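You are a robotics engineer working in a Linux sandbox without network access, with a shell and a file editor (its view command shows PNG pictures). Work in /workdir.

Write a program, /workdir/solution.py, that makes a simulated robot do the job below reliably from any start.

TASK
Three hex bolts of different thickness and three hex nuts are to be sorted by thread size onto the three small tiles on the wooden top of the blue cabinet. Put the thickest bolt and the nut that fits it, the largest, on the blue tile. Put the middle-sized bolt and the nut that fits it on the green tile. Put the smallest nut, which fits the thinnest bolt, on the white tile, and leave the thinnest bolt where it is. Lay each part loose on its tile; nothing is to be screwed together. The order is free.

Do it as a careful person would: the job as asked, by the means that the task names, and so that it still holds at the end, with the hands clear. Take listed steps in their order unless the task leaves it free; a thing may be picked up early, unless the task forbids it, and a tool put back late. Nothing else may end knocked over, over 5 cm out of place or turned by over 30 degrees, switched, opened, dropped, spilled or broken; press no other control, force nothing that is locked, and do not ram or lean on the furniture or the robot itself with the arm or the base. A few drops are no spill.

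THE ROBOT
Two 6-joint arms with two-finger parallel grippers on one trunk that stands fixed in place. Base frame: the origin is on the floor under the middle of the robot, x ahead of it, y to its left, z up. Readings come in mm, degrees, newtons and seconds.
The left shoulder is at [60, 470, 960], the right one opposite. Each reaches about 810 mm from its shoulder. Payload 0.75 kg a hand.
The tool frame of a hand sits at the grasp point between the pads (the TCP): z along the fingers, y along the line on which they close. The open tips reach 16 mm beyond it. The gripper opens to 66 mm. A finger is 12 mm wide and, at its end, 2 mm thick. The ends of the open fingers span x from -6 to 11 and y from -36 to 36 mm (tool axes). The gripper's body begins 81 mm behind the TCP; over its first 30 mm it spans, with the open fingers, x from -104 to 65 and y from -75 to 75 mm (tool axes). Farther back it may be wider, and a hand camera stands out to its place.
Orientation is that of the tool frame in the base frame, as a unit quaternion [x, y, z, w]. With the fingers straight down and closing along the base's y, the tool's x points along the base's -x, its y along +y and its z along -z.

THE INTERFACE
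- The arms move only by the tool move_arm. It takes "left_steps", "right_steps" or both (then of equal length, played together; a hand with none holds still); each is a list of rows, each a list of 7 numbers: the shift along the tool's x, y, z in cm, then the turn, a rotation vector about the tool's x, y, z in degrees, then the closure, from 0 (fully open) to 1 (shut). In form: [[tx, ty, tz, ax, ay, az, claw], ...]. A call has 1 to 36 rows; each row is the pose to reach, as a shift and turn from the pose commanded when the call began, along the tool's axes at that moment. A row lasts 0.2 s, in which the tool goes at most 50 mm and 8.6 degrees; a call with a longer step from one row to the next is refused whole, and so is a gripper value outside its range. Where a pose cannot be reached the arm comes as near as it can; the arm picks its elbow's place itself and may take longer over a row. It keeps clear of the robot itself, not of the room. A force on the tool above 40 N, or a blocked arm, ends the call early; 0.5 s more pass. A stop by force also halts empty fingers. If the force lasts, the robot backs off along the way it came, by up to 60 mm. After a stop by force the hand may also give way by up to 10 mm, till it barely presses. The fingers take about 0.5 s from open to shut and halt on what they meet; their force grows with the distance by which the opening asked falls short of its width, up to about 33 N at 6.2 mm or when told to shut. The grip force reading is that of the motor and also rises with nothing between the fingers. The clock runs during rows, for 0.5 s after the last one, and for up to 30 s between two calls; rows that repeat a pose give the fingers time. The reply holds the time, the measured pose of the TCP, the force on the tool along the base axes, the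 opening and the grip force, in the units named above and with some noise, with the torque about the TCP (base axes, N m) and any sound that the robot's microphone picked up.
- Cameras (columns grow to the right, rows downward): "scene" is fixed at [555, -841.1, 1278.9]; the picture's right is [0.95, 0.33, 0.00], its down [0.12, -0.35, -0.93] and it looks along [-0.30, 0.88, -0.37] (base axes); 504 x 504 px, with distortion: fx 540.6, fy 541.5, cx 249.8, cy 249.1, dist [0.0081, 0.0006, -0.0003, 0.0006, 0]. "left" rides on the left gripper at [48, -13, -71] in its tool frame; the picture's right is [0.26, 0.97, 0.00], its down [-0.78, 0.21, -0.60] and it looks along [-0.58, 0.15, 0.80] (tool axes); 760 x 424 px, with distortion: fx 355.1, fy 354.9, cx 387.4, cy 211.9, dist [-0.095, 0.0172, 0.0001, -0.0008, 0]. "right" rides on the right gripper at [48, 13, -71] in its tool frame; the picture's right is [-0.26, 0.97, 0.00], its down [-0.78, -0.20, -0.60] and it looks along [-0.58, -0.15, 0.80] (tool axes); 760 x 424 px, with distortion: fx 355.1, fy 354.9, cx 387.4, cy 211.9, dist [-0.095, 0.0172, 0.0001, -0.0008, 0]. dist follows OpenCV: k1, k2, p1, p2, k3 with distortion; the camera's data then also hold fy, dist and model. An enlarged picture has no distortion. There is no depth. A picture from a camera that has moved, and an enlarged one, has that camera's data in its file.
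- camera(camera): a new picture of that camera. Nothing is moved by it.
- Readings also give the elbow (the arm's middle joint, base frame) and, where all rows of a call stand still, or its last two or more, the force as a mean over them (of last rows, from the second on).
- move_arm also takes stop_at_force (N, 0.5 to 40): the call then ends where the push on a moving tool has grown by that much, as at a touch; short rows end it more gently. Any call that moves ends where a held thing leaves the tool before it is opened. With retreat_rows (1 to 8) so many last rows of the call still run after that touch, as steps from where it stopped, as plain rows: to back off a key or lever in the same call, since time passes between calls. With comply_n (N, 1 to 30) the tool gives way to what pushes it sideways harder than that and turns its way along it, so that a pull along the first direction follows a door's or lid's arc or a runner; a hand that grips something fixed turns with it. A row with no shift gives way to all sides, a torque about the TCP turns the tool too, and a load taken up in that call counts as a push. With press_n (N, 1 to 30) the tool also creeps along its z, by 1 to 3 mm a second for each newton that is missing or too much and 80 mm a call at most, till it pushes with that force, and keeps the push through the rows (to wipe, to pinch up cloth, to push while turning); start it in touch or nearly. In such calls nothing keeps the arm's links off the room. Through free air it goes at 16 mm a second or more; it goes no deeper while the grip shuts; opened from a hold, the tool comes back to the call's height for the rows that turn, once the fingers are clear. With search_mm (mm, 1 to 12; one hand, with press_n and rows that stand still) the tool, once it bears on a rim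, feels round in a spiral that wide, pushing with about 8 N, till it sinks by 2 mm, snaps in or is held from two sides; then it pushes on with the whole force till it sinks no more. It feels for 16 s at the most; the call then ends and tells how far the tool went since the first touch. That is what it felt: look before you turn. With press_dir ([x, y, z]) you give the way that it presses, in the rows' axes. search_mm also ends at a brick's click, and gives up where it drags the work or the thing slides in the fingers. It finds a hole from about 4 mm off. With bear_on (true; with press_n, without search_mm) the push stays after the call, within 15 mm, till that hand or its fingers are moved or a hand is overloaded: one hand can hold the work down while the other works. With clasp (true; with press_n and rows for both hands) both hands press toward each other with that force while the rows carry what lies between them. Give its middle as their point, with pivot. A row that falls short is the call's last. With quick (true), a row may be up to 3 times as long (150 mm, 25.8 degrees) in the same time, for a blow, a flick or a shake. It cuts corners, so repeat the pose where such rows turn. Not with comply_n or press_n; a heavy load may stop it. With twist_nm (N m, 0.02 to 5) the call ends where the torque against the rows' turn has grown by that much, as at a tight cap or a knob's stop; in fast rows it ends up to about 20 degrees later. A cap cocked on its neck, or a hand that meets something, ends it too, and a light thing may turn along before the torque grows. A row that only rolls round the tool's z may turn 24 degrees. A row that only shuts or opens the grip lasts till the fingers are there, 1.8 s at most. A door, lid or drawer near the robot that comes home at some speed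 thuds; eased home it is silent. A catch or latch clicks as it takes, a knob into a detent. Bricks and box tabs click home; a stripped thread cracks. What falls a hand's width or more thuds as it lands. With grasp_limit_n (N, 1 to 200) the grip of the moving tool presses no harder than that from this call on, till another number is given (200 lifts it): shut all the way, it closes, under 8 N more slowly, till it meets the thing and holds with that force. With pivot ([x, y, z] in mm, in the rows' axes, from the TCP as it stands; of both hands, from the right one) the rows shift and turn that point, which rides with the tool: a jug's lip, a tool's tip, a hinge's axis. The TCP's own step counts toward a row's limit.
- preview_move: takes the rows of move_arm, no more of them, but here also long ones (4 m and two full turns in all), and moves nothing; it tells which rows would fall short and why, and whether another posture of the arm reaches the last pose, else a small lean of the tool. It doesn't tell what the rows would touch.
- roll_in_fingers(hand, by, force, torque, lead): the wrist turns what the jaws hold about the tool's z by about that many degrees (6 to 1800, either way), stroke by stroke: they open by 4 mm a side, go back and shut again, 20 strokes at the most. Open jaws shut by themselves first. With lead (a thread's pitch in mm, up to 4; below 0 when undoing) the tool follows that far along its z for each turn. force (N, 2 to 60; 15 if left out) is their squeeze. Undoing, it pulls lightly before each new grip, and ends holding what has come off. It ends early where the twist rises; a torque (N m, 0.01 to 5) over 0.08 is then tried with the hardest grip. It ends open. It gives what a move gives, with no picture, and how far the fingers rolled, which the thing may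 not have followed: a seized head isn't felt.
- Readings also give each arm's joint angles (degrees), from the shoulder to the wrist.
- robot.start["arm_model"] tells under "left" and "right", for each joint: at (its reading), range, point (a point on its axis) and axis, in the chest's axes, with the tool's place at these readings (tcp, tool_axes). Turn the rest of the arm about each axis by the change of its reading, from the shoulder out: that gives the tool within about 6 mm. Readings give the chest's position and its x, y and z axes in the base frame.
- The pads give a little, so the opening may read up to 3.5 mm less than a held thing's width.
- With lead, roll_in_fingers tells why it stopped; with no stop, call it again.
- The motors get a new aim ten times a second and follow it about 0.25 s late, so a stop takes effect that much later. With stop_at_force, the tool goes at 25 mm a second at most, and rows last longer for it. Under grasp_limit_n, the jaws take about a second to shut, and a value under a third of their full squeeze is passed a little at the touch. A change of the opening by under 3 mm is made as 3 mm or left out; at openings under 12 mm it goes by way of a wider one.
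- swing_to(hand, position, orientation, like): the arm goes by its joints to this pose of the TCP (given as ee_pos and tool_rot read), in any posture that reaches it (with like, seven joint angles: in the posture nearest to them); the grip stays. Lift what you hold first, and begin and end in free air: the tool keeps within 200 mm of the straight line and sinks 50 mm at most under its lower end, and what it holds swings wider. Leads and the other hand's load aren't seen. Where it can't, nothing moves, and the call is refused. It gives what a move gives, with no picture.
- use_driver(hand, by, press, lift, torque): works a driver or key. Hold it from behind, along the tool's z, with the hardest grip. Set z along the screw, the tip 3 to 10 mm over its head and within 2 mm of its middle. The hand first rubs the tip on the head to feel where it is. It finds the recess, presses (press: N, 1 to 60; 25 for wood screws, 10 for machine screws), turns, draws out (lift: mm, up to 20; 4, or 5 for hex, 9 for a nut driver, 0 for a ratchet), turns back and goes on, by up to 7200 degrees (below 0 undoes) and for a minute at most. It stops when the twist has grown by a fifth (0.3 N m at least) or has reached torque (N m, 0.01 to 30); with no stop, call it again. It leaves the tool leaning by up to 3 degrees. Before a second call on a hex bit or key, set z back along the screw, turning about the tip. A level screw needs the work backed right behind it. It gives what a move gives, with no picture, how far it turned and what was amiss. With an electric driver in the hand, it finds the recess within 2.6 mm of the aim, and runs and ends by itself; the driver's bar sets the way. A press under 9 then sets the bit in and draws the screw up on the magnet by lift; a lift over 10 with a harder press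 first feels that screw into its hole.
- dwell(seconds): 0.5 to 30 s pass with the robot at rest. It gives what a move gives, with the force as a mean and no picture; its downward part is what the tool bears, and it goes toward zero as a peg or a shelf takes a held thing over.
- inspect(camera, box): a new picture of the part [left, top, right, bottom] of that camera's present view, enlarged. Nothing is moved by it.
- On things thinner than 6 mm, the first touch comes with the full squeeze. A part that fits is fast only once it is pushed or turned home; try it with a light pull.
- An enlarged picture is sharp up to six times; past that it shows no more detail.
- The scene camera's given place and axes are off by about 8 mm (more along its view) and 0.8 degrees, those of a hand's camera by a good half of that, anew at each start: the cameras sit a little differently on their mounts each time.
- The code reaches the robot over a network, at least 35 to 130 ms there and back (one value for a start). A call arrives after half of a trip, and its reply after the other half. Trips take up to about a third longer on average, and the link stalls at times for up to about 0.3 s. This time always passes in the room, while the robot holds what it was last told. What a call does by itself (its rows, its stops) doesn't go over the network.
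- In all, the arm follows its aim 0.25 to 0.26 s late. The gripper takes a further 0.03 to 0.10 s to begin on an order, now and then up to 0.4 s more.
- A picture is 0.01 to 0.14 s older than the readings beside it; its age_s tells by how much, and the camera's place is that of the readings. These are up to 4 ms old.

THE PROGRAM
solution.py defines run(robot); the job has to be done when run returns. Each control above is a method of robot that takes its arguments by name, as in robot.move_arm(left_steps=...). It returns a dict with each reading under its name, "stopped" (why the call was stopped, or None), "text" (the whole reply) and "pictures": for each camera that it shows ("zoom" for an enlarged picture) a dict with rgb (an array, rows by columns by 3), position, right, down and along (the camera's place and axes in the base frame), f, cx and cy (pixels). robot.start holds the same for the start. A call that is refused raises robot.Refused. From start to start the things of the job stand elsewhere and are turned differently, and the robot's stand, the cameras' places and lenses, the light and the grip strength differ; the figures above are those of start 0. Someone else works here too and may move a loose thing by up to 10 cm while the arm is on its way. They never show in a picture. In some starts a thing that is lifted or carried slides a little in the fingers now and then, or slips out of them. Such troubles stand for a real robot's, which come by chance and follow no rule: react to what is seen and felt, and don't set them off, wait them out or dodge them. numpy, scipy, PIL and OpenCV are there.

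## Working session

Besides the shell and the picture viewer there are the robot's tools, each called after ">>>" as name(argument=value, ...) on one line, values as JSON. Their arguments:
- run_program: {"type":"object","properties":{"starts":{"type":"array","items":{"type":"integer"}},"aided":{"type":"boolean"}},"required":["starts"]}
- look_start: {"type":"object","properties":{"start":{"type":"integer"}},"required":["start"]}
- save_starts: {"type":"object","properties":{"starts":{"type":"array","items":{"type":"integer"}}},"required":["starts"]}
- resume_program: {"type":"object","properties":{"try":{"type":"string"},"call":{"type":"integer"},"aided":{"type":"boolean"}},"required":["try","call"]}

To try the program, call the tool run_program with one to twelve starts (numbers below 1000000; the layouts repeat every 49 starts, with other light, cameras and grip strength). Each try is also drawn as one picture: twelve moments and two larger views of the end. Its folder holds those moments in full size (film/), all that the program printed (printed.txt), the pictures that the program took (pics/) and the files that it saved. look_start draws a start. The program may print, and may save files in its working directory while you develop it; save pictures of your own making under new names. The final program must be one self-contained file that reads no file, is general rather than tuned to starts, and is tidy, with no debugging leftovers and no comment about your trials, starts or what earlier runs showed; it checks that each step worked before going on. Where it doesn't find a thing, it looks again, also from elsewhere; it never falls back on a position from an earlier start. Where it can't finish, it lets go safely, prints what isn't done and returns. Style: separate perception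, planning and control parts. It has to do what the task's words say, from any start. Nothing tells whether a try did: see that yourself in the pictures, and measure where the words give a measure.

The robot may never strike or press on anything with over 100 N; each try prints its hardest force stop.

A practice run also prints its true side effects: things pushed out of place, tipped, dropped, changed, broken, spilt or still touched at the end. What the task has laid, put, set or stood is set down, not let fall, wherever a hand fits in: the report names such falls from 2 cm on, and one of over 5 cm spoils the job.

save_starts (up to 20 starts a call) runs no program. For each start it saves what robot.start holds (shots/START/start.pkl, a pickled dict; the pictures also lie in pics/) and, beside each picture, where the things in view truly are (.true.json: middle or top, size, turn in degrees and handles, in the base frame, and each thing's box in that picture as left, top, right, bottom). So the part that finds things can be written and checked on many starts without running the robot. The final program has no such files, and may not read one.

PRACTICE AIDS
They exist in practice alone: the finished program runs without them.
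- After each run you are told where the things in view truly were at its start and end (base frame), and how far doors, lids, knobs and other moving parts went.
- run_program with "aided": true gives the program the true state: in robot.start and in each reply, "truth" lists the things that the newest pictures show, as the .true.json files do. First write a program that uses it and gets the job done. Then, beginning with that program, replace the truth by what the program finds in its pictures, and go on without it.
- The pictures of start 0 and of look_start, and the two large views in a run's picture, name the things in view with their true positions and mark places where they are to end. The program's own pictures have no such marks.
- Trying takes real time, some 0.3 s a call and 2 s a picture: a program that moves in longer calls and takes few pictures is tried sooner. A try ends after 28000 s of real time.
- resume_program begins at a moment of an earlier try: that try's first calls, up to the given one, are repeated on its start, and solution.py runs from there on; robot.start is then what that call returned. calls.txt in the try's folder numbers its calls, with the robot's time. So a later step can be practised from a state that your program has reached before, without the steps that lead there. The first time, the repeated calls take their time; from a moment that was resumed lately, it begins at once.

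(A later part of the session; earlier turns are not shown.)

```bash
cd /workdir/dev; ls -la . src; cat build.sh; cat src/10_geometry.py src/20_models.py
```

```text
.:
total 84560
drwxr-xr-x 4 agent agent     4096 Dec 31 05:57 .
drwxr-xr-x 7 agent agent     4096 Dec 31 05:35 ..
-rwxr-xr-x 1 agent agent       55 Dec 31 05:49 build.sh
-rw-r--r-- 1 agent agent     1558 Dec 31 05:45 col.py
-rw-r--r-- 1 agent agent      335 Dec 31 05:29 common.py
-rw-r--r-- 1 agent agent    36470 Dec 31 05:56 core.py
-rw-r--r-- 1 agent agent 58046375 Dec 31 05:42 fing.pkl
-rw-r--r-- 1 agent agent     3761 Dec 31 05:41 fing.py
-rw-r--r-- 1 agent agent 28423385 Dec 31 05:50 fits.pkl
-rw-r--r-- 1 agent agent      472 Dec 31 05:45 geo.py
-rw-r--r-- 1 agent agent      826 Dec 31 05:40 k2.py
-rw-r--r-- 1 agent agent     1228 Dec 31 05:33 kin.py
-rw-r--r-- 1 agent agent     1351 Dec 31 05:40 lag.py
-rw-r--r-- 1 agent agent      714 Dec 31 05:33 mont.py
-rw-r--r-- 1 agent agent     1649 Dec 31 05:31 rec.py
-rw-r--r-- 1 agent agent      464 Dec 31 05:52 rec_only.py
drwxr-xr-x 2 agent agent     4096 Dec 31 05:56 src
-rw-r--r-- 1 agent agent     1966 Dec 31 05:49 t1.py
-rw-r--r-- 1 agent agent     1803 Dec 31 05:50 t2.py
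-rw-r--r-- 1 agent agent      639 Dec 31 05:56 t3.py
-rw-r--r-- 1 agent agent     1474 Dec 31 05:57 t4.py
drwxr-xr-x 2 agent agent     4096 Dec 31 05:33 v

src:
total 60
drwxr-xr-x 2 agent agent  4096 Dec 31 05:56 .
drwxr-xr-x 4 agent agent  4096 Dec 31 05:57 ..
-rw-r--r-- 1 agent agent  2856 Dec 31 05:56 10_geometry.py
-rw-r--r-- 1 agent agent  5718 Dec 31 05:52 20_models.py
-rw-r--r-- 1 agent agent  9420 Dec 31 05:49 30_views.py
-rw-r--r-- 1 agent agent 10212 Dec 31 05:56 40_finding.py
-rw-r--r-- 1 agent agent  3396 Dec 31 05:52 50_kinematics.py
-rw-r--r-- 1 agent agent   566 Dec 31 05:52 60_planning.py
-rw-r--r-- 1 agent agent  4302 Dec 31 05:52 70_control.py
#!/bin/sh
cd /workdir/dev; cat src/[0-9]*.py > core.py
import functools
import itertools
from dataclasses import dataclass, replace

import cv2
import numpy as np
from scipy.spatial.transform import Rotation

# =============================================================================
# The job and its things
# =============================================================================

JOB = [(("bolt", 10), "blue"), (("nut", 10), "blue"),
       (("bolt", 8), "green"), (("nut", 8), "green"),
       (("nut", 6), "white")]

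SIZES = (6, 8, 10)
FLATS, BORE, NUT_HEIGHT, HEAD_HEIGHT = 1.6, 0.76, 0.85, 0.7  # times the thread size
SHANK_LENGTH = 35.0
TILE_LENGTH, TILE_WIDTH, TILE_HEIGHT = 150.0, 75.0, 8.0

FULL_OPENING = 66.0
TIP_REACH = 16.0
SIDES = {"left": 1, "right": -1}
UP = np.array([0.0, 0.0, 1.0])


class Setback(Exception):
    """A step has not worked; the robot has to look afresh and plan anew."""


# =============================================================================
# Geometry
# =============================================================================

def turn(axis, degrees):
    """The pose that turns about the x, y or z axis."""
    i, j = {"x": (1, 2), "y": (2, 0), "z": (0, 1)}[axis]
    cos, sin = np.cos(np.radians(degrees)), np.sin(np.radians(degrees))
    pose = np.eye(4)
    pose[i, i], pose[i, j], pose[j, i], pose[j, j] = cos, -sin, sin, cos
    return pose


def shift(x, y, z):
    pose = np.eye(4)
    pose[:3, 3] = x, y, z
    return pose


def nudged(pose, by=(0, 0, 0), spin=(0, 0, 0)):
    """The pose shifted, and turned about its own origin, along the outer axes."""
    result = pose.copy()
    result[:3, :3] = Rotation.from_rotvec(spin, degrees=True).as_matrix() @ pose[:3, :3]
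    result[:3, 3] += by
    return result


def spin_between(pose, other):
    """The rotation vector, in the outer axes, that turns `pose` into `other`."""
    return Rotation.from_matrix(other[:3, :3] @ pose[:3, :3].T).as_rotvec(degrees=True)


def carry(pose, points):
    return np.asarray(points, float) @ pose[:3, :3].T + pose[:3, 3]


def heading(vector):
    return np.degrees(np.arctan2(vector[1], vector[0]))


def wrapped(degrees, period=360.0):
    return (degrees + period / 2) % period - period / 2


def unit(vectors):
    return vectors / np.maximum(np.linalg.norm(vectors, axis=-1, keepdims=True), 1e-9)


def flat_distance(a, b):
    return np.linalg.norm(np.asarray(a)[..., :2] - np.asarray(b)[..., :2], axis=-1)


def sample_segments(segments, spacing):
    """Evenly spaced points on line segments, and the direction at each."""
    points, directions = [], []
    for a, b in segments:
        count = max(1, round(np.linalg.norm(b - a) / spacing))
        points.append(a + (np.arange(count)[:, None] + 0.5) / count * (b - a))
        directions.append(np.tile(unit(b - a), (count, 1)))
    return np.vstack(points), np.vstack(directions)


# =============================================================================
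# Perception: models of the parts
# =============================================================================

class Prism:
    """A regular prism along the x axis of `pose`, with a flat side down."""

    def __init__(self, sides, width, start, end, pose):
        self.width, self.round = width, sides > 6
        self.ends = carry(pose, [[start, 0, 0], [end, 0, 0]])
        faces = np.arange(sides) * 2 * np.pi / sides
        corners = faces + np.pi / sides
        radius = width / 2 / np.cos(np.pi / sides)
        self.rims = [carry(pose, np.c_[np.full(sides, x), radius * np.sin(corners),
                                       radius * np.cos(corners)]) for x in (start, end)]
        normals = np.vstack([np.c_[0 * faces, np.sin(faces), np.cos(faces)], [-1, 0, 0], [1, 0, 0]])
        self.normals = normals @ pose[:3, :3].T
        self.offsets = np.r_[np.full(sides, width / 2), -start, end] + self.normals @ pose[:3, 3]

    def rim_edges(self):
        return [edge for rim in self.rims for edge in zip(rim, np.roll(rim, 1, axis=0))]

    def side_edges(self, eye):
        """The long edges; of a round prism, the two that bound it as seen from `eye`."""
        if not self.round:
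            return list(zip(*self.rims))
        aside = unit(np.cross(self.ends[1] - self.ends[0], eye - self.ends[0])) * self.width / 2
        return [self.ends + aside, self.ends - aside]

    def hides(self, points, eye):
        depth = self.offsets - 0.1 - points @ self.normals.T
        rate = (eye - points) @ self.normals.T + 1e-9
        enters = np.where(rate < 0, depth / rate, 0).max(axis=1)
        leaves = np.where(rate > 0, depth / rate, 1).min(axis=1)
        return np.maximum(enters, 0) < leaves


class Model:
    """A nut or bolt as it rests on the plane z = 0, to be pinched above the origin along y."""

    def __init__(self, kind, size, lying):
        flats, nut_height, head_height = FLATS * size, NUT_HEIGHT * size, HEAD_HEIGHT * size
        self.name, self.lying = (kind, size), lying
        self.usual = lying == (kind == "bolt")
        upright = turn("y", -90) @ turn("x", 30)
        bore = []
        if kind == "nut":
            rest = shift(0, -nut_height / 2, flats / 2) @ turn("z", 90) if lying else upright
            self.prisms = [Prism(6, flats, 0, nut_height, rest)]
            bore = Prism(6, BORE * size, 0, nut_height, rest).rim_edges()
            self.grip_width = nut_height if lying else flats
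            self.symmetry = 180 if lying else 60
        else:
            droop = np.degrees(np.arctan2((flats - size) / 2, SHANK_LENGTH))
            rest = shift(0, 0, head_height) @ upright
            if lying:
                rest = shift(-0.37 * SHANK_LENGTH, 0, flats / 2) @ turn("y", droop)
            self.prisms = [Prism(6, flats, -head_height, 0, rest),
                           Prism(16, size, 0, SHANK_LENGTH, rest)]
            self.grip_width = size if lying else flats
            self.symmetry = 360 if lying else 60
        self.grip_headings = range(0, 360, 180 if lying else 60)
        self.corners = np.vstack([rim for prism in self.prisms for rim in prism.rims])
        self.middle = (self.corners.min(axis=0) + self.corners.max(axis=0)) / 2
        self.height = self.corners[:, 2].max()
        self.radius = np.linalg.norm(self.corners - self.middle, axis=1).max()
        self.spacing = flats / 10
        rims = [edge for prism in self.prisms for edge in prism.rim_edges()]
        self.edges = sample_segments(rims + bore + self.prisms[0].side_edges(None), self.spacing)

    def outline(self, eye):
        """Points on the edges that can be seen from `eye`, and the edges' directions."""
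        points, directions = self.edges
        for shank in self.prisms[1:]:
            more = sample_segments(shank.side_edges(eye), 3.0)
            points, directions = np.vstack([points, more[0]]), np.vstack([directions, more[1]])
        hidden = np.any([prism.hides(points, eye) for prism in self.prisms], axis=0)
        end_on = np.abs(directions @ unit(eye - self.middle)) > 0.94
        return points[~hidden & ~end_on], directions[~hidden & ~end_on]


MODELS = [Model(kind, size, lying)
          for kind in ("nut", "bolt") for size in SIZES for lying in (False, True)]


class FingerTips:
    """The outline of both fingertips as a hand's camera sees it, in the frame between the tips."""

    HALF_WIDTH, THICKNESS = 5.0, 2.0

    def __init__(self, opening):
        near = np.array([self.HALF_WIDTH, opening / 2, 0])
        far, outer = near * [-1, 1, 1], near + [0, self.THICKNESS, 0]
        edges = np.array([[near, far], [near, outer],
                          [outer, outer + [2.4, 3.7, -10]], [far, far + [-3.3, 0.9, -10]]])
        self.edges = sample_segments(np.vstack([edges, edges * [1, -1, 1]]), 1.0)
        self.middle = np.zeros(3)
        bulk = np.array([[x * half_width, opening / 2 + y, z] for x in (-1, 1)
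                         for half_width, thickness, z in ((5.5, 2.5, 0), (17, 19, -40))
                         for y in (-0.3, thickness)])
        root = np.array([[x, opening / 2 + y, z] for x in (-25, 22) for y in (2, 45) for z in (-38, -70)])
        self.hulls = [hull * [1, y, 1] for hull in (bulk, root) for y in (-1, 1)]

    def outline(self, eye):
        return self.edges


@dataclass
class Part:
    model: Model
    pose: np.ndarray
    score: float

    @property
    def place(self):
        return self.pose[:3, 3]

    @property
    def middle(self):
        return carry(self.pose, self.model.middle)

    @property
    def corners(self):
        return carry(self.pose, self.model.corners)
```

```bash
cd /workdir/dev; cat src/30_views.py src/40_finding.py
```

```text
# =============================================================================
# Perception: cameras, pictures and edge fitting
# =============================================================================

class Camera:
    """The lens of a picture, standing at `pose` or else where the picture says."""

    def __init__(self, picture, pose=None):
        self.lens = np.array([[picture["f"], 0, picture["cx"]],
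                              [0, picture.get("fy", picture["f"]), picture["cy"]], [0, 0, 1.0]])
        self.distortion = np.asarray(picture.get("dist", np.zeros(5)), float)
        self.size = np.array(picture["rgb"].shape[1::-1])
        if pose is None:
            pose = shift(*picture["position"])
            pose[:3, :3] = Rotation.from_matrix(
                np.c_[picture["right"], picture["down"], picture["along"]]).as_matrix()
        self.pose = pose

    @property
    def eye(self):
        return self.pose[:3, 3]

    def project(self, points):
        seen = (np.asarray(points, float) - self.eye) @ self.pose[:3, :3] @ self.lens.T
        return seen[..., :2] / np.maximum(seen[..., 2:], 1.0)

    def on_level(self, pixels, height):
        """Where the rays through these pixels meet the level plane at `height`."""
        pixels = np.asarray(pixels, float)
        rays = np.concatenate([pixels, np.ones_like(pixels[..., :1])], axis=-1)
        rays = rays @ np.linalg.inv(self.lens).T @ self.pose[:3, :3].T
        return self.eye + rays * (height - self.eye[2]) / np.minimum(rays[..., 2:], -1e-3)

    def scale(self, point):
        """Pixels per mm at a point."""
        return self.lens[0, 0] / max((point - self.eye) @ self.pose[:3, 2], 1.0)

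    def shows(self, points, margin=0):
        pixels = self.project(points)
        return ((pixels >= margin) & (pixels <= self.size - 1 - margin)).all(axis=-1)

    def box_around(self, point, radius):
        """The part of the raw picture that holds a ball around the point."""
        seen = (point - self.eye) @ self.pose[:3, :3]
        pixel = cv2.projectPoints(seen[None], np.zeros(3), np.zeros(3),
                                  self.lens, self.distortion)[0].ravel()
        half = np.clip(radius * self.scale(point), self.size.min() / 12, self.size.min() / 2)
        pixel = np.clip(pixel, half, self.size - half)
        return [int(value) for value in np.r_[pixel - half, pixel + half]]


class View(Camera):
    """A picture without distortion. `free` marks where the robot's fingers are not in the way."""

    def __init__(self, picture, pose=None, blockers=()):
        super().__init__(picture, pose)
        self.rgb = np.ascontiguousarray(picture["rgb"], dtype=np.uint8)
        if self.distortion.any():
            self.rgb = cv2.undistort(self.rgb, self.lens, self.distortion)
        self.free = np.ones(self.rgb.shape[:2], bool)
        for hull in blockers:
            self.free &= ~self.cover(hull)
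        image = self.rgb.astype(np.float32)
        detail = cv2.GaussianBlur(image, (0, 0), 1.0) - 0.8 * cv2.GaussianBlur(image, (0, 0), 3.0)
        slopes = [cv2.Sobel(detail, -1, *order) for order in ((1, 0), (0, 1))]
        steepness = np.sqrt((slopes[0] ** 2 + slopes[1] ** 2).sum(axis=2))
        clear_edge = 6.0 + 2.0 * np.median(steepness)
        self.slopes = [slope / clear_edge for slope in slopes]

    def cover(self, points):
        """The pixels that the convex hull of these points covers."""
        mask = np.zeros(self.rgb.shape[:2], np.uint8)
        pixels = np.clip(self.project(points), -2e4, 2e4).round().astype(np.int32)
        return cv2.fillConvexPoly(mask, cv2.convexHull(pixels), 1) > 0

    def edge_pixels(self, shape, pose):
        """Visible edge points of a shape: places, pixels and unit normals in the picture."""
        points, directions = shape.outline(carry(np.linalg.inv(pose), self.eye))
        places = carry(pose, points)
        pixels = self.project(places)
        along = unit(self.project(carry(pose, points + 0.1 * directions)) - pixels)
        return places, pixels, along[:, ::-1] * [1, -1]

    def edge_strength(self, pixels, normals, offsets):
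        """How strong an edge runs across each normal at each offset; 1 is a clear edge."""
        spots = pixels[:, None] + offsets[None, :, None] * normals[:, None]
        across = 0
        for step in (-1.5, 0, 1.5):
            at = (spots + step * normals[:, None, ::-1] * [1, -1]).astype(np.float32)
            for axis, slope in enumerate(self.slopes):
                across += cv2.remap(slope, at, None, cv2.INTER_CUBIC) * normals[:, axis, None, None]
        return np.linalg.norm(across, axis=2) / 3

    def is_free(self, pixels):
        inside = ((pixels >= 0) & (pixels <= self.size - 1)).all(axis=-1)
        at = np.clip(pixels, 0, self.size - 1).round().astype(int)
        return inside & self.free[at[..., 1], at[..., 0]]


def saturated(strength):
    return strength ** 2 / (1 + strength ** 2)


class EdgeSearch:
    """Slides outlines over a window of a view to find where most edges agree with them."""

    DIRECTIONS = 12

    def __init__(self, view, centre, radius):
        self.view = view
        self.scale = view.scale(centre)
        self.cell = max(1, round(0.45 * self.scale))
        side = int(2 * radius * self.scale / self.cell) * self.cell
        self.corner = (view.project(centre) - side / 2).round()
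        cut = np.c_[np.eye(2), -self.corner]
        slope_x, slope_y = (cv2.warpAffine(slope, cut, (side, side)) for slope in view.slopes)
        xx, xy, yy = ((a * b).sum(axis=2) for a, b in
                      ((slope_x, slope_x), (slope_x, slope_y), (slope_y, slope_y)))
        facing, strength = np.arctan2(2 * xy, xx - yy) / 2, saturated(np.sqrt(xx + yy) / 1.5)
        self.maps = np.array([
            cv2.resize(cv2.GaussianBlur(strength * np.cos(facing - angle) ** 16, (0, 0), 0.6 * self.cell),
                       None, fx=1 / self.cell, fy=1 / self.cell, interpolation=cv2.INTER_AREA)
            for angle in np.arange(self.DIRECTIONS, dtype=np.float32) * np.pi / self.DIRECTIONS])

    def slide(self, shape, pose, reach):
        """The best agreement within `reach` mm of `pose`, and the shift in pixels that gives it."""
        _, pixels, normals = self.view.edge_pixels(shape, pose)
        facing = np.arctan2(normals[:, 1], normals[:, 0]) / np.pi * self.DIRECTIONS
        steps = int(np.ceil(reach * self.scale / self.cell))
        windows = np.lib.stride_tricks.sliding_window_view(self.maps, (2 * steps + 1,) * 2, (1, 2))
        cells = ((pixels + 0.5 - self.corner) // self.cell).astype(int) - steps
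        cells = np.clip(cells, 0, windows.shape[1] - 1)
        total = windows[facing.round().astype(int) % self.DIRECTIONS, cells[:, 1], cells[:, 0]].mean(axis=0)
        row, column = np.unravel_index(total.argmax(), total.shape)
        return total[row, column], (np.array([column, row]) - steps) * self.cell


def fit_edges(view, shape, pose, give_z, give_tilt, give_yaw=30.0):
    """Draws a shape's outline onto the nearest edges. Returns its pose and the share that fits.

    The `give` values say by how many mm or degrees the first pose may be wrong.
    """
    scale = view.scale(pose[:3, 3])
    stiffness = np.diag(1 / np.array([30, 30, give_z, give_tilt, give_tilt, give_yaw]) ** 2)
    change = np.zeros(6)
    for reach in np.maximum(1.2, scale * np.array([0.9, 0.7, 0.5, 0.35, 0.25, 0.18, 0.15])):
        places, pixels, normals = view.edge_pixels(shape, pose)
        offsets = np.linspace(-2 * reach, 2 * reach, 33)
        strength = view.edge_strength(pixels, normals, offsets)
        peak = (strength[:, 1:-1] >= strength[:, :-2]) & (strength[:, 1:-1] > strength[:, 2:])
        appeal = peak * saturated(strength[:, 1:-1] / 1.5) * np.exp(-(offsets[1:-1] / reach) ** 2 / 2)
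        misfit = offsets[1:-1][appeal.argmax(axis=1)]
        weight = appeal.max(axis=1) ** 2 * view.is_free(pixels) / (0.8 * reach) ** 2
        motions = list(np.eye(3)) + [np.radians(np.cross(axis, places - pose[:3, 3])) for axis in np.eye(3)]
        effect = np.array([((view.project(places + 0.01 * motion) - pixels) * normals).sum(axis=1) / 0.01
                           for motion in motions])
        step = np.linalg.solve(effect * weight @ effect.T + stiffness,
                               effect * weight @ misfit - stiffness @ change)
        change += step
        pose = nudged(pose, step[:3], step[3:])
    _, pixels, normals = view.edge_pixels(shape, pose)
    free = view.is_free(pixels)
    strength = view.edge_strength(pixels, normals, np.array([-2.5, 0, 2.5]))
    crest = np.maximum(0, strength[:, 1] - 0.8 * strength[:, ::2].max(axis=1))
    return pose, (saturated(1.5 * crest) * free).sum() / max(free.sum(), 0.6 * len(free))


def fit_part(search, model, middle, headings, reach, give_z, give_tilt):
    """The best fit of one model with its middle near `middle`."""
    view, trials = search.view, []
    for angle in headings:
        rest = turn("z", angle) @ shift(*-model.middle)
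        agreement, moved = search.slide(model, shift(*middle) @ rest, reach)
        trials.append((agreement, shift(*view.on_level(view.project(middle) + moved, middle[2])) @ rest))
    trials.sort(key=lambda trial: -trial[0])
    fits = [Part(model, *fit_edges(view, model, pose, give_z, give_tilt)) for _, pose in trials[:2]]
    return max(fits, key=lambda part: part.score)


# =============================================================================
# Perception: surfaces, tiles and loose parts
# =============================================================================

# Colours are (log red/green, log blue/green); those of the surfaces count from the wood's,
# which takes out the light's and the camera's cast.
WOOD_COLOUR = np.array([0.25, -0.31])
SURFACE_COLOURS = {"blue": (-0.55, 0.53), "green": (-0.44, 0.08), "white": (-0.23, 0.24), "wood": (0, 0)}
TILE_COLOURS = ("blue", "green", "white")
GLAZE_INSET, GLAZE_HEIGHT = 0.7, 3.0
GOOD_FIT, FAIR_FIT = 0.6, 0.42


@dataclass
class Tile:
    colour: str
    pose: np.ndarray  # the middle of its top, with x along its length

    @property
    def place(self):
        return self.pose[:3, 3]

    @property
    def corners(self):
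        signs = np.array([[1, 1, 0], [-1, 1, 0], [-1, -1, 0], [1, -1, 0]])
        return carry(self.pose, signs * [TILE_LENGTH / 2, TILE_WIDTH / 2, 0])

    def margin(self, points):
        """How far inside the tile's edge the outermost of the points lies."""
        local = np.abs(carry(np.linalg.inv(self.pose), points)[..., :2])
        return ([TILE_LENGTH / 2, TILE_WIDTH / 2] - local).min()


@dataclass
class Blob:
    """Something small that stands out from the surface on which it lies."""
    evidence: np.ndarray
    middle: np.ndarray
    support: float


def disc(diameter):
    side = 2 * max(1, round(diameter / 2)) + 1
    return cv2.getStructuringElement(cv2.MORPH_ELLIPSE, (side, side))


def grown(mask, pixels):
    return cv2.distanceTransform((~mask).astype(np.uint8), cv2.DIST_L2, 3) <= pixels


def patches(mask, least_area):
    """The outlines of a mask's larger patches."""
    outlines = cv2.findContours(mask.astype(np.uint8), cv2.RETR_EXTERNAL, cv2.CHAIN_APPROX_NONE)[0]
    return [outline for outline in outlines if cv2.contourArea(outline) > least_area]


def filled(outline, like):
    return cv2.drawContours(np.zeros(like.shape, np.uint8), [outline], -1, 1, -1) > 0


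@functools.lru_cache(maxsize=4)
def surfaces(view):
    """For the wood and for each tile's colour, the pixels that show it."""
    logs = np.log(cv2.GaussianBlur(view.rgb.astype(np.float32), (0, 0), 0.9) + 4)
    colour, light = logs[..., [0, 2]] - logs[..., 1:2], logs[..., 1]
    usable = view.free & (light > np.log(22))
    wood, wood_light = WOOD_COLOUR, np.median(light)
    for spread in (0.16, 0.12, 0.08):
        near = usable & (np.linalg.norm(colour - wood, axis=2) < spread)
        if near.mean() > 0.01:
            wood, wood_light = np.median(colour[near], axis=0), np.median(light[near])
    distances = np.array([np.linalg.norm(colour - wood - offset, axis=2) for offset in SURFACE_COLOURS.values()])
    nearest = np.where(usable & (distances.min(axis=0) < 0.25), distances.argmin(axis=0), -1)
    masks = {name: nearest == index for index, name in enumerate(SURFACE_COLOURS)}
    masks["white"] &= light > wood_light - 0.05
    return masks


def measure_levels(view):
    """For each whole tile in view, its middle on the table, judged by how large it looks."""
    masks, found = surfaces(view), []
    for colour in TILE_COLOURS:
        for outline in patches(cv2.morphologyEx(masks[colour].astype(np.uint8), cv2.MORPH_OPEN, disc(2)), 500):
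            patch = filled(outline, view.free)
            rim = grown(patch, 0.2 * np.sqrt(patch.sum())) & ~grown(patch, 3)
            cut_off = patch[[0, -1]].any() or patch[:, [0, -1]].any() or (grown(patch, 2) & ~view.free).any()
            rays = view.on_level(outline[:, 0], view.eye[2] - 1000) - view.eye
            flat = rays[:, :2].astype(np.float32)
            middle, sides, angle = cv2.minAreaRect(flat)
            smear = GLAZE_HEIGHT / 1000 * np.abs(turn("z", angle)[:2, :2].T @ middle)
            expected = np.array([TILE_LENGTH, TILE_WIDTH])[::1 if sides[0] > sides[1] else -1]
            shares = (expected - 2 * GLAZE_INSET + smear) / sides
            if (not cut_off and masks["wood"][rim].mean() > 0.5 and abs(np.log(shares[0] / shares[1])) < 0.15
                    and cv2.contourArea(flat) > 0.82 * sides[0] * sides[1] and np.hypot(*middle) < 3700):
                top = view.eye + np.r_[middle, -1000] * np.average(shares, weights=expected ** 2)
                found.append(top - UP * (TILE_HEIGHT - GLAZE_HEIGHT / 2))
    return found


def from_above(view, image, frame, cell, cells, outside=0):
    """An image that belongs to the view, laid out on a level grid around `frame`'s origin."""
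    steps = np.arange(-cells, cells + 1) * cell
    grid = carry(frame, np.stack(np.meshgrid(steps, steps, [0.0], indexing="ij"), axis=-1)[:, :, 0])
    return cv2.remap(image.astype(np.float32), view.project(grid).astype(np.float32), None,
                     cv2.INTER_LINEAR, borderValue=outside)


def match_tile(view, guess, reach, turns, cell):
    """The tile near `guess` that best parts its colour from the wood, and how well (2 at best).

    What the view leaves open, as when it shows only one edge, stays as guessed.
    """
    masks, rim = surfaces(view), 10.0
    votes = masks[guess.colour].astype(np.float32) - masks["wood"]
    steps = np.arange(-round(reach / cell), round(reach / cell) + 1)
    cells = steps[-1] + round((TILE_LENGTH / 2 + rim) / cell) + 1
    inner, outer = (2 * np.round((np.array([TILE_WIDTH, TILE_LENGTH]) / 2 + more) / cell - 0.5).astype(int) + 1
                    for more in (0, rim))
    best = (-np.inf, 0.0, guess)
    for angle in turns:
        frame = guess.pose @ turn("z", angle)
        laid = from_above(view, votes, frame, cell, cells)
        inside, whole = (cv2.boxFilter(laid, -1, tuple(box.tolist()), normalize=False) for box in (inner, outer))
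        score = inside / inner.prod() - (whole - inside) / (outer.prod() - inner.prod())
        score = score[np.ix_(steps + cells, steps + cells)]
        merit = score - 0.03 * (steps[:, None] ** 2 + steps ** 2) / steps[-1] ** 2 - 1e-4 * abs(angle)
        i, j = np.unravel_index(merit.argmax(), merit.shape)
        if merit[i, j] > best[0]:
            best = merit[i, j], score[i, j], Tile(guess.colour, frame @ shift(steps[i] * cell, steps[j] * cell, 0))
    return best[2], best[1]


def standing_out(view, region, scale):
    """How much each pixel of a region differs from its surface: fully if metal, a little if dark."""
    image = cv2.GaussianBlur(view.rgb, (0, 0), max(0.5, 0.25 * scale))
    image[~region] = np.median(image[region], axis=0)
    surface = cv2.medianBlur(image, 2 * min(100, round(20 * scale)) + 1).astype(np.float32) + 4
    image, size = image.astype(np.float32) + 4, np.linalg.norm(surface, axis=2)
    brightness = (image * surface).sum(axis=2) / size ** 2
    tint = np.linalg.norm(image - brightness[..., None] * surface, axis=2) / size
    metal = np.clip(np.maximum((tint - 0.05) / 0.04, (brightness - 1.4) / 0.2), 0, 1)
    return region * np.maximum(metal, 0.3 * np.clip((0.75 - brightness) / 0.15, 0, 1))


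def surface_regions(view, scale):
    """Each surface's name and its extent in the picture, with whatever lies on it; tiles first."""
    masks, regions = surfaces(view), []
    for colour in TILE_COLOURS:
        plain = cv2.morphologyEx(masks[colour].astype(np.uint8), cv2.MORPH_OPEN, disc(2 * scale))
        regions += [(colour, filled(cv2.convexHull(outline), plain))
                    for outline in patches(plain, 900 * scale ** 2)]
    wood = np.zeros_like(view.free)
    for outline in patches(masks["wood"], 900 * scale ** 2):
        wood |= filled(outline, wood)
    wood = ~grown(~grown(wood, 12 * scale), 12 * scale)
    for colour, region in regions:
        wood &= ~grown(region & masks[colour], 3 * scale + 1)
    return [(name, ~grown(~(region & view.free), scale + 1)) for name, region in regions + [("wood", wood)]]


def find_blobs(view, level, tiles):
    """Small things on the wood and on the known tiles."""
    scale = view.scale(view.on_level(view.size / 2, level))
    blobs = []
    for name, region in surface_regions(view, scale):
        if not region.any() or (name != "wood" and name not in tiles):
            continue
        support = level + (0 if name == "wood" else TILE_HEIGHT)
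        evidence = standing_out(view, region, scale)
        solid = cv2.GaussianBlur(np.minimum(evidence, 0.3), (0, 0), max(0.5, 0.8 * scale)) > 0.16
        for outline in patches(grown(solid, 2.5 * scale), 0):
            weights = evidence * filled(outline, solid)
            moments = cv2.moments(weights)
            middle = view.on_level(np.array([moments["m10"], moments["m01"]]) / moments["m00"], support + 4)
            area = (solid & (weights > 0)).sum() / view.scale(middle) ** 2
            length = max(cv2.minAreaRect(outline)[1]) / view.scale(middle)
            if 12 < area < 2000 and length < 110 and (name == "wood" or tiles[name].margin(middle) > -25):
                blobs.append(Blob(weights, middle, support))
    return blobs


def identify(view, blob, models, give_z, give_tilt, rises=(0,)):
    """Fits of the models to a blob, best first. Leaving the blob uncovered counts against a fit.

    `rises` are the errors in the surface's height that are tried.
    """
    pixels = np.argwhere(blob.evidence > 0.2)[:, ::-1]
    extent = np.linalg.norm(pixels - view.project(blob.middle), axis=1).max() / view.scale(blob.middle)
    search, fits = EdgeSearch(view, blob.middle, max(extent, 25) + 15), []
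    for model, rise in itertools.product(models, rises):
        middle = view.on_level(view.project(blob.middle), blob.support + rise + model.middle[2])
        reach = max(extent - model.radius, 0) + 0.3 * model.radius + 3
        part = fit_part(search, model, middle, np.arange(0, model.symmetry, 5), reach, give_z, give_tilt)
        covered = blob.evidence[silhouette(view, part, 0.7)].sum() / blob.evidence.sum()
        fits.append(replace(part, score=part.score - 0.5 * max(0, 0.9 - covered)))
    return sorted(fits, key=lambda part: -part.score)


def silhouette(view, part, margin):
    shapes = [view.cover(carry(part.pose, np.vstack(prism.rims))) for prism in part.model.prisms]
    return grown(np.any(shapes, axis=0), margin * view.scale(part.middle))
```

```bash
cd /workdir/dev; cat src/50_kinematics.py src/60_planning.py src/70_control.py; cat rec_only.py common.py mont.py t1.py
```

```text
# =============================================================================
# Planning: the arms' kinematics
# =============================================================================

def tip_pose(place, facing, lean=0.0, roll=0.0):
    """Fingers down with their tips at `place`, closing across the heading `facing`.

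    With `lean` they point ahead along that heading, with `roll` to its left.
    """
    return shift(*place) @ turn("z", facing) @ turn("x", roll) @ turn("y", 180 - lean)


class Kinematics:
    """Joint angles: azimuth, upper arm's elevation, elbow's bend, and the wrist's three turns."""

    LOWEST = np.array([-150, 15, 14, -120, 15, -165])
    HIGHEST = np.array([150, 150, 160, 120, 123, 165])

    def __init__(self, start, side):
        model = start["arm_model"][side]
        shoulder, elbow, wrist = np.array(model["point"])[[1, 3, 5]]
        self.shoulder = shoulder + start["chest position"]
        self.upper_arm = np.linalg.norm(elbow - shoulder)
        self.forearm = np.linalg.norm(wrist - elbow)
        self.hand = np.linalg.norm(model["tcp"] - wrist) + TIP_REACH

    def joints(self, tip):
        upper, fore = self.upper_arm, self.forearm
        wrist = tip[:3, 3] - self.hand * tip[:3, 2] - self.shoulder
        bend = np.arccos(np.clip((wrist @ wrist - upper ** 2 - fore ** 2) / (2 * upper * fore), -1, 1))
        rise = (np.arctan2(wrist[2], np.hypot(*wrist[:2]))
                + np.arctan2(fore * np.sin(bend), upper + fore * np.cos(bend)))
        hand = (turn("z", heading(wrist)) @ turn("y", 90 - np.degrees(rise - bend))).T @ tip
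        return np.array([heading(wrist), np.degrees(rise), np.degrees(bend), heading(hand[:, 2]),
                         np.degrees(np.arccos(np.clip(hand[2, 2], -1, 1))),
                         heading([-hand[2, 0], hand[2, 1]])])

    def tip(self, joints):
        azimuth, rise, bend, twist, pitch, roll = joints
        return (shift(*self.shoulder) @ turn("z", azimuth) @ turn("y", 90 - rise)
                @ shift(0, 0, self.upper_arm) @ turn("y", bend) @ shift(0, 0, self.forearm)
                @ turn("z", twist) @ turn("y", pitch) @ turn("z", roll) @ shift(0, 0, self.hand))

    def limited(self, joints):
        return np.clip(joints, self.LOWEST, self.HIGHEST)

    def reaches(self, tip):
        joints = self.joints(tip)
        return (joints == self.limited(joints)).all()

    def azimuth(self, place):
        return heading(place - self.shoulder)

    def line(self, start, goal, pace):
        """Joint angles that take the tips straight from start to goal in steps of `pace` mm.

        The hand turns about the vertical in the direction that its last joint allows.
        """
        def swing_and_facing(pose):
            facing = heading([pose[1, 1] - pose[0, 0], -pose[0, 1] - pose[1, 0]])
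            azimuth = self.azimuth(pose[:3, 3])
            return np.r_[pose[:3, 3], spin_between(tip_pose(pose[:3, 3], facing), pose),
                         azimuth + wrapped(facing - azimuth)]

        first, last = swing_and_facing(start), swing_and_facing(goal)
        change = last - first
        steps = int(np.ceil(max(np.linalg.norm(change[:3]) / pace, np.linalg.norm(change[3:]) / 6, 1)))
        return [self.limited(self.joints(nudged(tip_pose(way[:3], way[6]), spin=way[3:6])))
                for way in np.linspace(first, last, steps + 1)[1:]]


def plan_parking(kinematics, side, scene):
    """A high, drawn-in pose that keeps the arm out of the middle of the scene camera's view."""
    def pose_at(azimuth):
        return tip_pose(carry(shift(*kinematics.shoulder) @ turn("z", azimuth), [210, 0, 135]), azimuth)

    def off_centre(pose):
        hand = carry(pose, [[0, 0, 0], [-140, 0, -140], [0, 0, -250], [0, 75, -110], [0, -75, -110]])
        return -(unit(hand - scene.eye) @ scene.pose[:3, 2]).max()

    return max((pose_at(-SIDES[side] * inward) for inward in (65, 30, 0, -30)), key=off_centre)


# =============================================================================
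# Control: the arms
# =============================================================================

class Arm:
    """Moves one arm's fingertips to given poses, allowing for the lag of its soft joints."""

    ROWS_PER_CALL = 36
    ROW_SHIFT, ROW_TURN = 45.0, 8.0

    def __init__(self, robot, side):
        self.robot, self.side = robot, side
        self.kinematics = Kinematics(robot.start, side)
        self.closure = 0.0
        # How many degrees each joint stays behind its aim when it turns back, and forth.
        self.lag = np.array([[-0.12, 0.22, -0.9, -0.1, -0.15, -0.15], [0.13, 2.15, 0.0, 0.1, 0.2, 0.2]])
        self.read(robot.start)
        self.aim, self.aim_is_known = self.tip, False

    def read(self, reply):
        tcp = shift(*reply[f"{self.side}_ee_pos"])
        tcp[:3, :3] = Rotation.from_quat(reply[f"{self.side}_tool_rot"]).as_matrix()
        self.tip = tcp @ shift(0, 0, TIP_REACH)
        self.opening = reply[f"{self.side}_width"]
        self.force = np.array(reply.get(f"{self.side}_mean force", reply[f"{self.side}_ft_force"]))

    def lag_band(self, joints):
        """The lags at this posture: the shoulder lifts the harder, the farther the arm is out."""
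        reach = flat_distance(self.kinematics.tip(joints)[:3, 3], self.kinematics.shoulder)
        band = self.lag.copy()
        band[1, 1] += 0.0048 * (reach - 450)
        return band

    def move(self, goal, pace=30.0, opening=None, free_air=True):
        """Takes the tips straight to `goal`. Moves in free air also refine the lags."""
        kinematics = self.kinematics
        if opening is not None:
            self.closure = 1 - opening / FULL_OPENING
        path = np.array([kinematics.joints(self.tip)] + kinematics.line(self.tip, goal, pace))
        lag, aims = kinematics.joints(self.aim) - path[0], []
        for before, joints in zip(path, path[1:]):
            band = self.lag_band(joints)
            lag = np.clip(np.clip(lag, *band) + 12 * (joints - before), *band)
            aims.append(kinematics.tip(joints + lag))
        self.play(aims + aims[-1:] * 2)
        if free_air:
            surprise = np.clip(path[-1] - kinematics.joints(self.tip), -0.6, 0.6)
            self.lag += 0.5 * surprise * (lag == band)
            self.lag[1] = np.maximum(self.lag[1], self.lag[0] + 0.05)

    def grip(self, opening):
        self.closure = 1 - opening / FULL_OPENING
        self.play([self.aim] * 4)

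    def play(self, aims):
        """Sends tip poses as rows of move_arm. A call that ends early is a setback."""
        rows = [self.aim]
        for aim in aims:
            by, spin, last = aim[:3, 3] - rows[-1][:3, 3], spin_between(rows[-1], aim), rows[-1]
            count = int(max(np.linalg.norm(by) / self.ROW_SHIFT, np.linalg.norm(spin) / self.ROW_TURN)) + 1
            rows += [nudged(last, by * k / count, spin * k / count) for k in range(1, count + 1)]
        for first in range(1, len(rows), self.ROWS_PER_CALL):
            batch = rows[first:first + self.ROWS_PER_CALL]
            reply = self.robot.move_arm(**{f"{self.side}_steps": [self.row(aim) for aim in batch]})
            self.read(reply)
            if reply["stopped"]:
                self.aim = min(batch, key=lambda aim: np.linalg.norm(aim[:3, 3] - self.tip[:3, 3]))
                self.aim_is_known = False
                raise Setback(f"the {self.side} arm {reply['stopped']}")
            self.aim = batch[-1]

    def row(self, aim):
        step = shift(0, 0, TIP_REACH) @ np.linalg.inv(self.aim) @ aim @ shift(0, 0, -TIP_REACH)
        return [*(step[:3, 3] / 10).tolist(), *spin_between(np.eye(4), step).tolist(), float(self.closure)]

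    def fix_aim(self):
        """In free air: gives the arm an absolute aim, since rows only count from the last one."""
        if self.aim_is_known:
            return
        tcp = self.aim @ shift(0, 0, -TIP_REACH)
        try:
            reply = self.robot.swing_to(hand=self.side, position=tcp[:3, 3].tolist(),
                                        orientation=Rotation.from_matrix(tcp[:3, :3]).as_quat().tolist())
        except self.robot.Refused:
            return
        self.read(reply)
        self.aim_is_known = not reply["stopped"]


import pickle, numpy as np
from scipy.spatial.transform import Rotation as Rot
class Rec:
    def __init__(s, robot):
        s.r=robot; s.log=[('start',{},robot.start)]; s.start=robot.start; s.Refused=robot.Refused
    def __getattr__(s,n):
        f=getattr(s.r,n)
        def g(**k):
            o=f(**k); s.log.append((n,k,o)); return o
        return g
    def note(s,**k): s.log.append(('note',k,{}))
    def save(s): pickle.dump(s.log,open('log.pkl','wb'))
import pickle, json, numpy as np, glob
def load(s):
    st=pickle.load(open(f'/workdir/shots/{s}/start.pkl','rb'))
    th={}
    for c in ['scene','left','right']:
        for t in json.load(open(f'/workdir/shots/{s}/pics/000_{c}.true.json'))['things']:
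            th[(t['name'],tuple(t['centre']))]=t
    return st,list(th.values())
import sys,cv2,numpy as np,os
def mont(files,out,cols=2,scale=1):
    ims=[]
    for f in files:
        im=cv2.imread(f) if isinstance(f,str) else f
        if scale!=1: im=cv2.resize(im,None,fx=scale,fy=scale,interpolation=cv2.INTER_AREA)
        if isinstance(f,str): cv2.putText(im,os.path.basename(f)[:-4],(5,18),0,0.55,(0,255,255),1)
        ims.append(im)
    h=max(i.shape[0] for i in ims); w=max(i.shape[1] for i in ims)
    rows=(len(ims)+cols-1)//cols; M=np.zeros((rows*h,cols*w,3),np.uint8)
    for k,i in enumerate(ims): M[k//cols*h:k//cols*h+i.shape[0],k%cols*w:k%cols*w+i.shape[1]]=i
    cv2.imwrite(out,M)
if __name__=='__main__': mont(sys.argv[4:],sys.argv[1],int(sys.argv[2]),float(sys.argv[3]))
import pickle,time,sys
from core import *
from mont import mont
np.set_printoptions(suppress=True,precision=1,linewidth=200,floatmode='fixed',sign=' ')
def draw(view,parts):
    im=view.rgb[:,:,::-1].copy(); im[~view.free]=im[~view.free]//2+np.uint8([60,0,0])
    for p in parts:
        for u in view.edge_pixels(p.model,p.pose)[1]: cv2.circle(im,tuple(np.round(u*16).astype(int)),14,(0,255,0),-1,cv2.LINE_AA,4)
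        cv2.putText(im,f'{p.model.name[0][0]}{p.model.name[1]}{"" if p.model.usual else "*"} {p.score:.2f}',tuple((view.project(p.middle)+[15,-25]).astype(int)),0,.6,(0,255,255),2)
    return im
if __name__=='__main__':
  ims=[];out=[]
  for f in ['003_start2','003_start6']:
    L=pickle.load(open(f'../runs/{f}/log.pkl','rb')); T=[t for t in L[0][2]['truth'] if 'hex' in t['name']]
    for n,a,r in L:
        if 'left_ee_pos' in r: o=r
        if n!='inspect': continue
        s=a['camera']; bl=[]
        if s!='scene':
            tip=shift(*o[s+'_ee_pos']); tip[:3,:3]=Rotation.from_quat(o[s+'_tool_rot']).as_matrix(); tip=tip@shift(0,0,16)
            bl=[carry(tip,h) for h in FingerTips(o[s+'_width']).hulls]
        v=View(r['pictures']['zoom'],None,bl)
        t=min(T,key=lambda t:np.linalg.norm(v.project(t['centre'])-v.size/2)); c=np.array(t['centre']); z=t['foot_top_z'][0]
        t0=time.time(); S=EdgeSearch(v,c,45)
        fits=[fit_part(S,m,np.r_[c[:2],z+m.middle[2]],range(0,m.symmetry,6),16,6,3 if s!='scene' else .7) for m in MODELS]
        fits.sort(key=lambda p:-p.score); b=fits[0]
        print(s,t['name'][5:],[(p.model.name[0][0]+str(p.model.name[1])+'*'*(not p.model.usual),round(float(p.score),2)) for p in fits[:3]],b.middle-c,np.degrees(b.pose[:2,2]),round(wrapped(heading(b.pose[:,0])-t['yaw'],b.model.symmetry)),round(time.time()-t0,1))
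        ims.append(draw(v,[b])); out.append((s,r['pictures']['zoom'],bl,b.model.name,b.pose))
  mont(ims[6:14]+ims[22:26],'v/m.png',3,.85); pickle.dump(out,open('fits.pkl','wb'))
```

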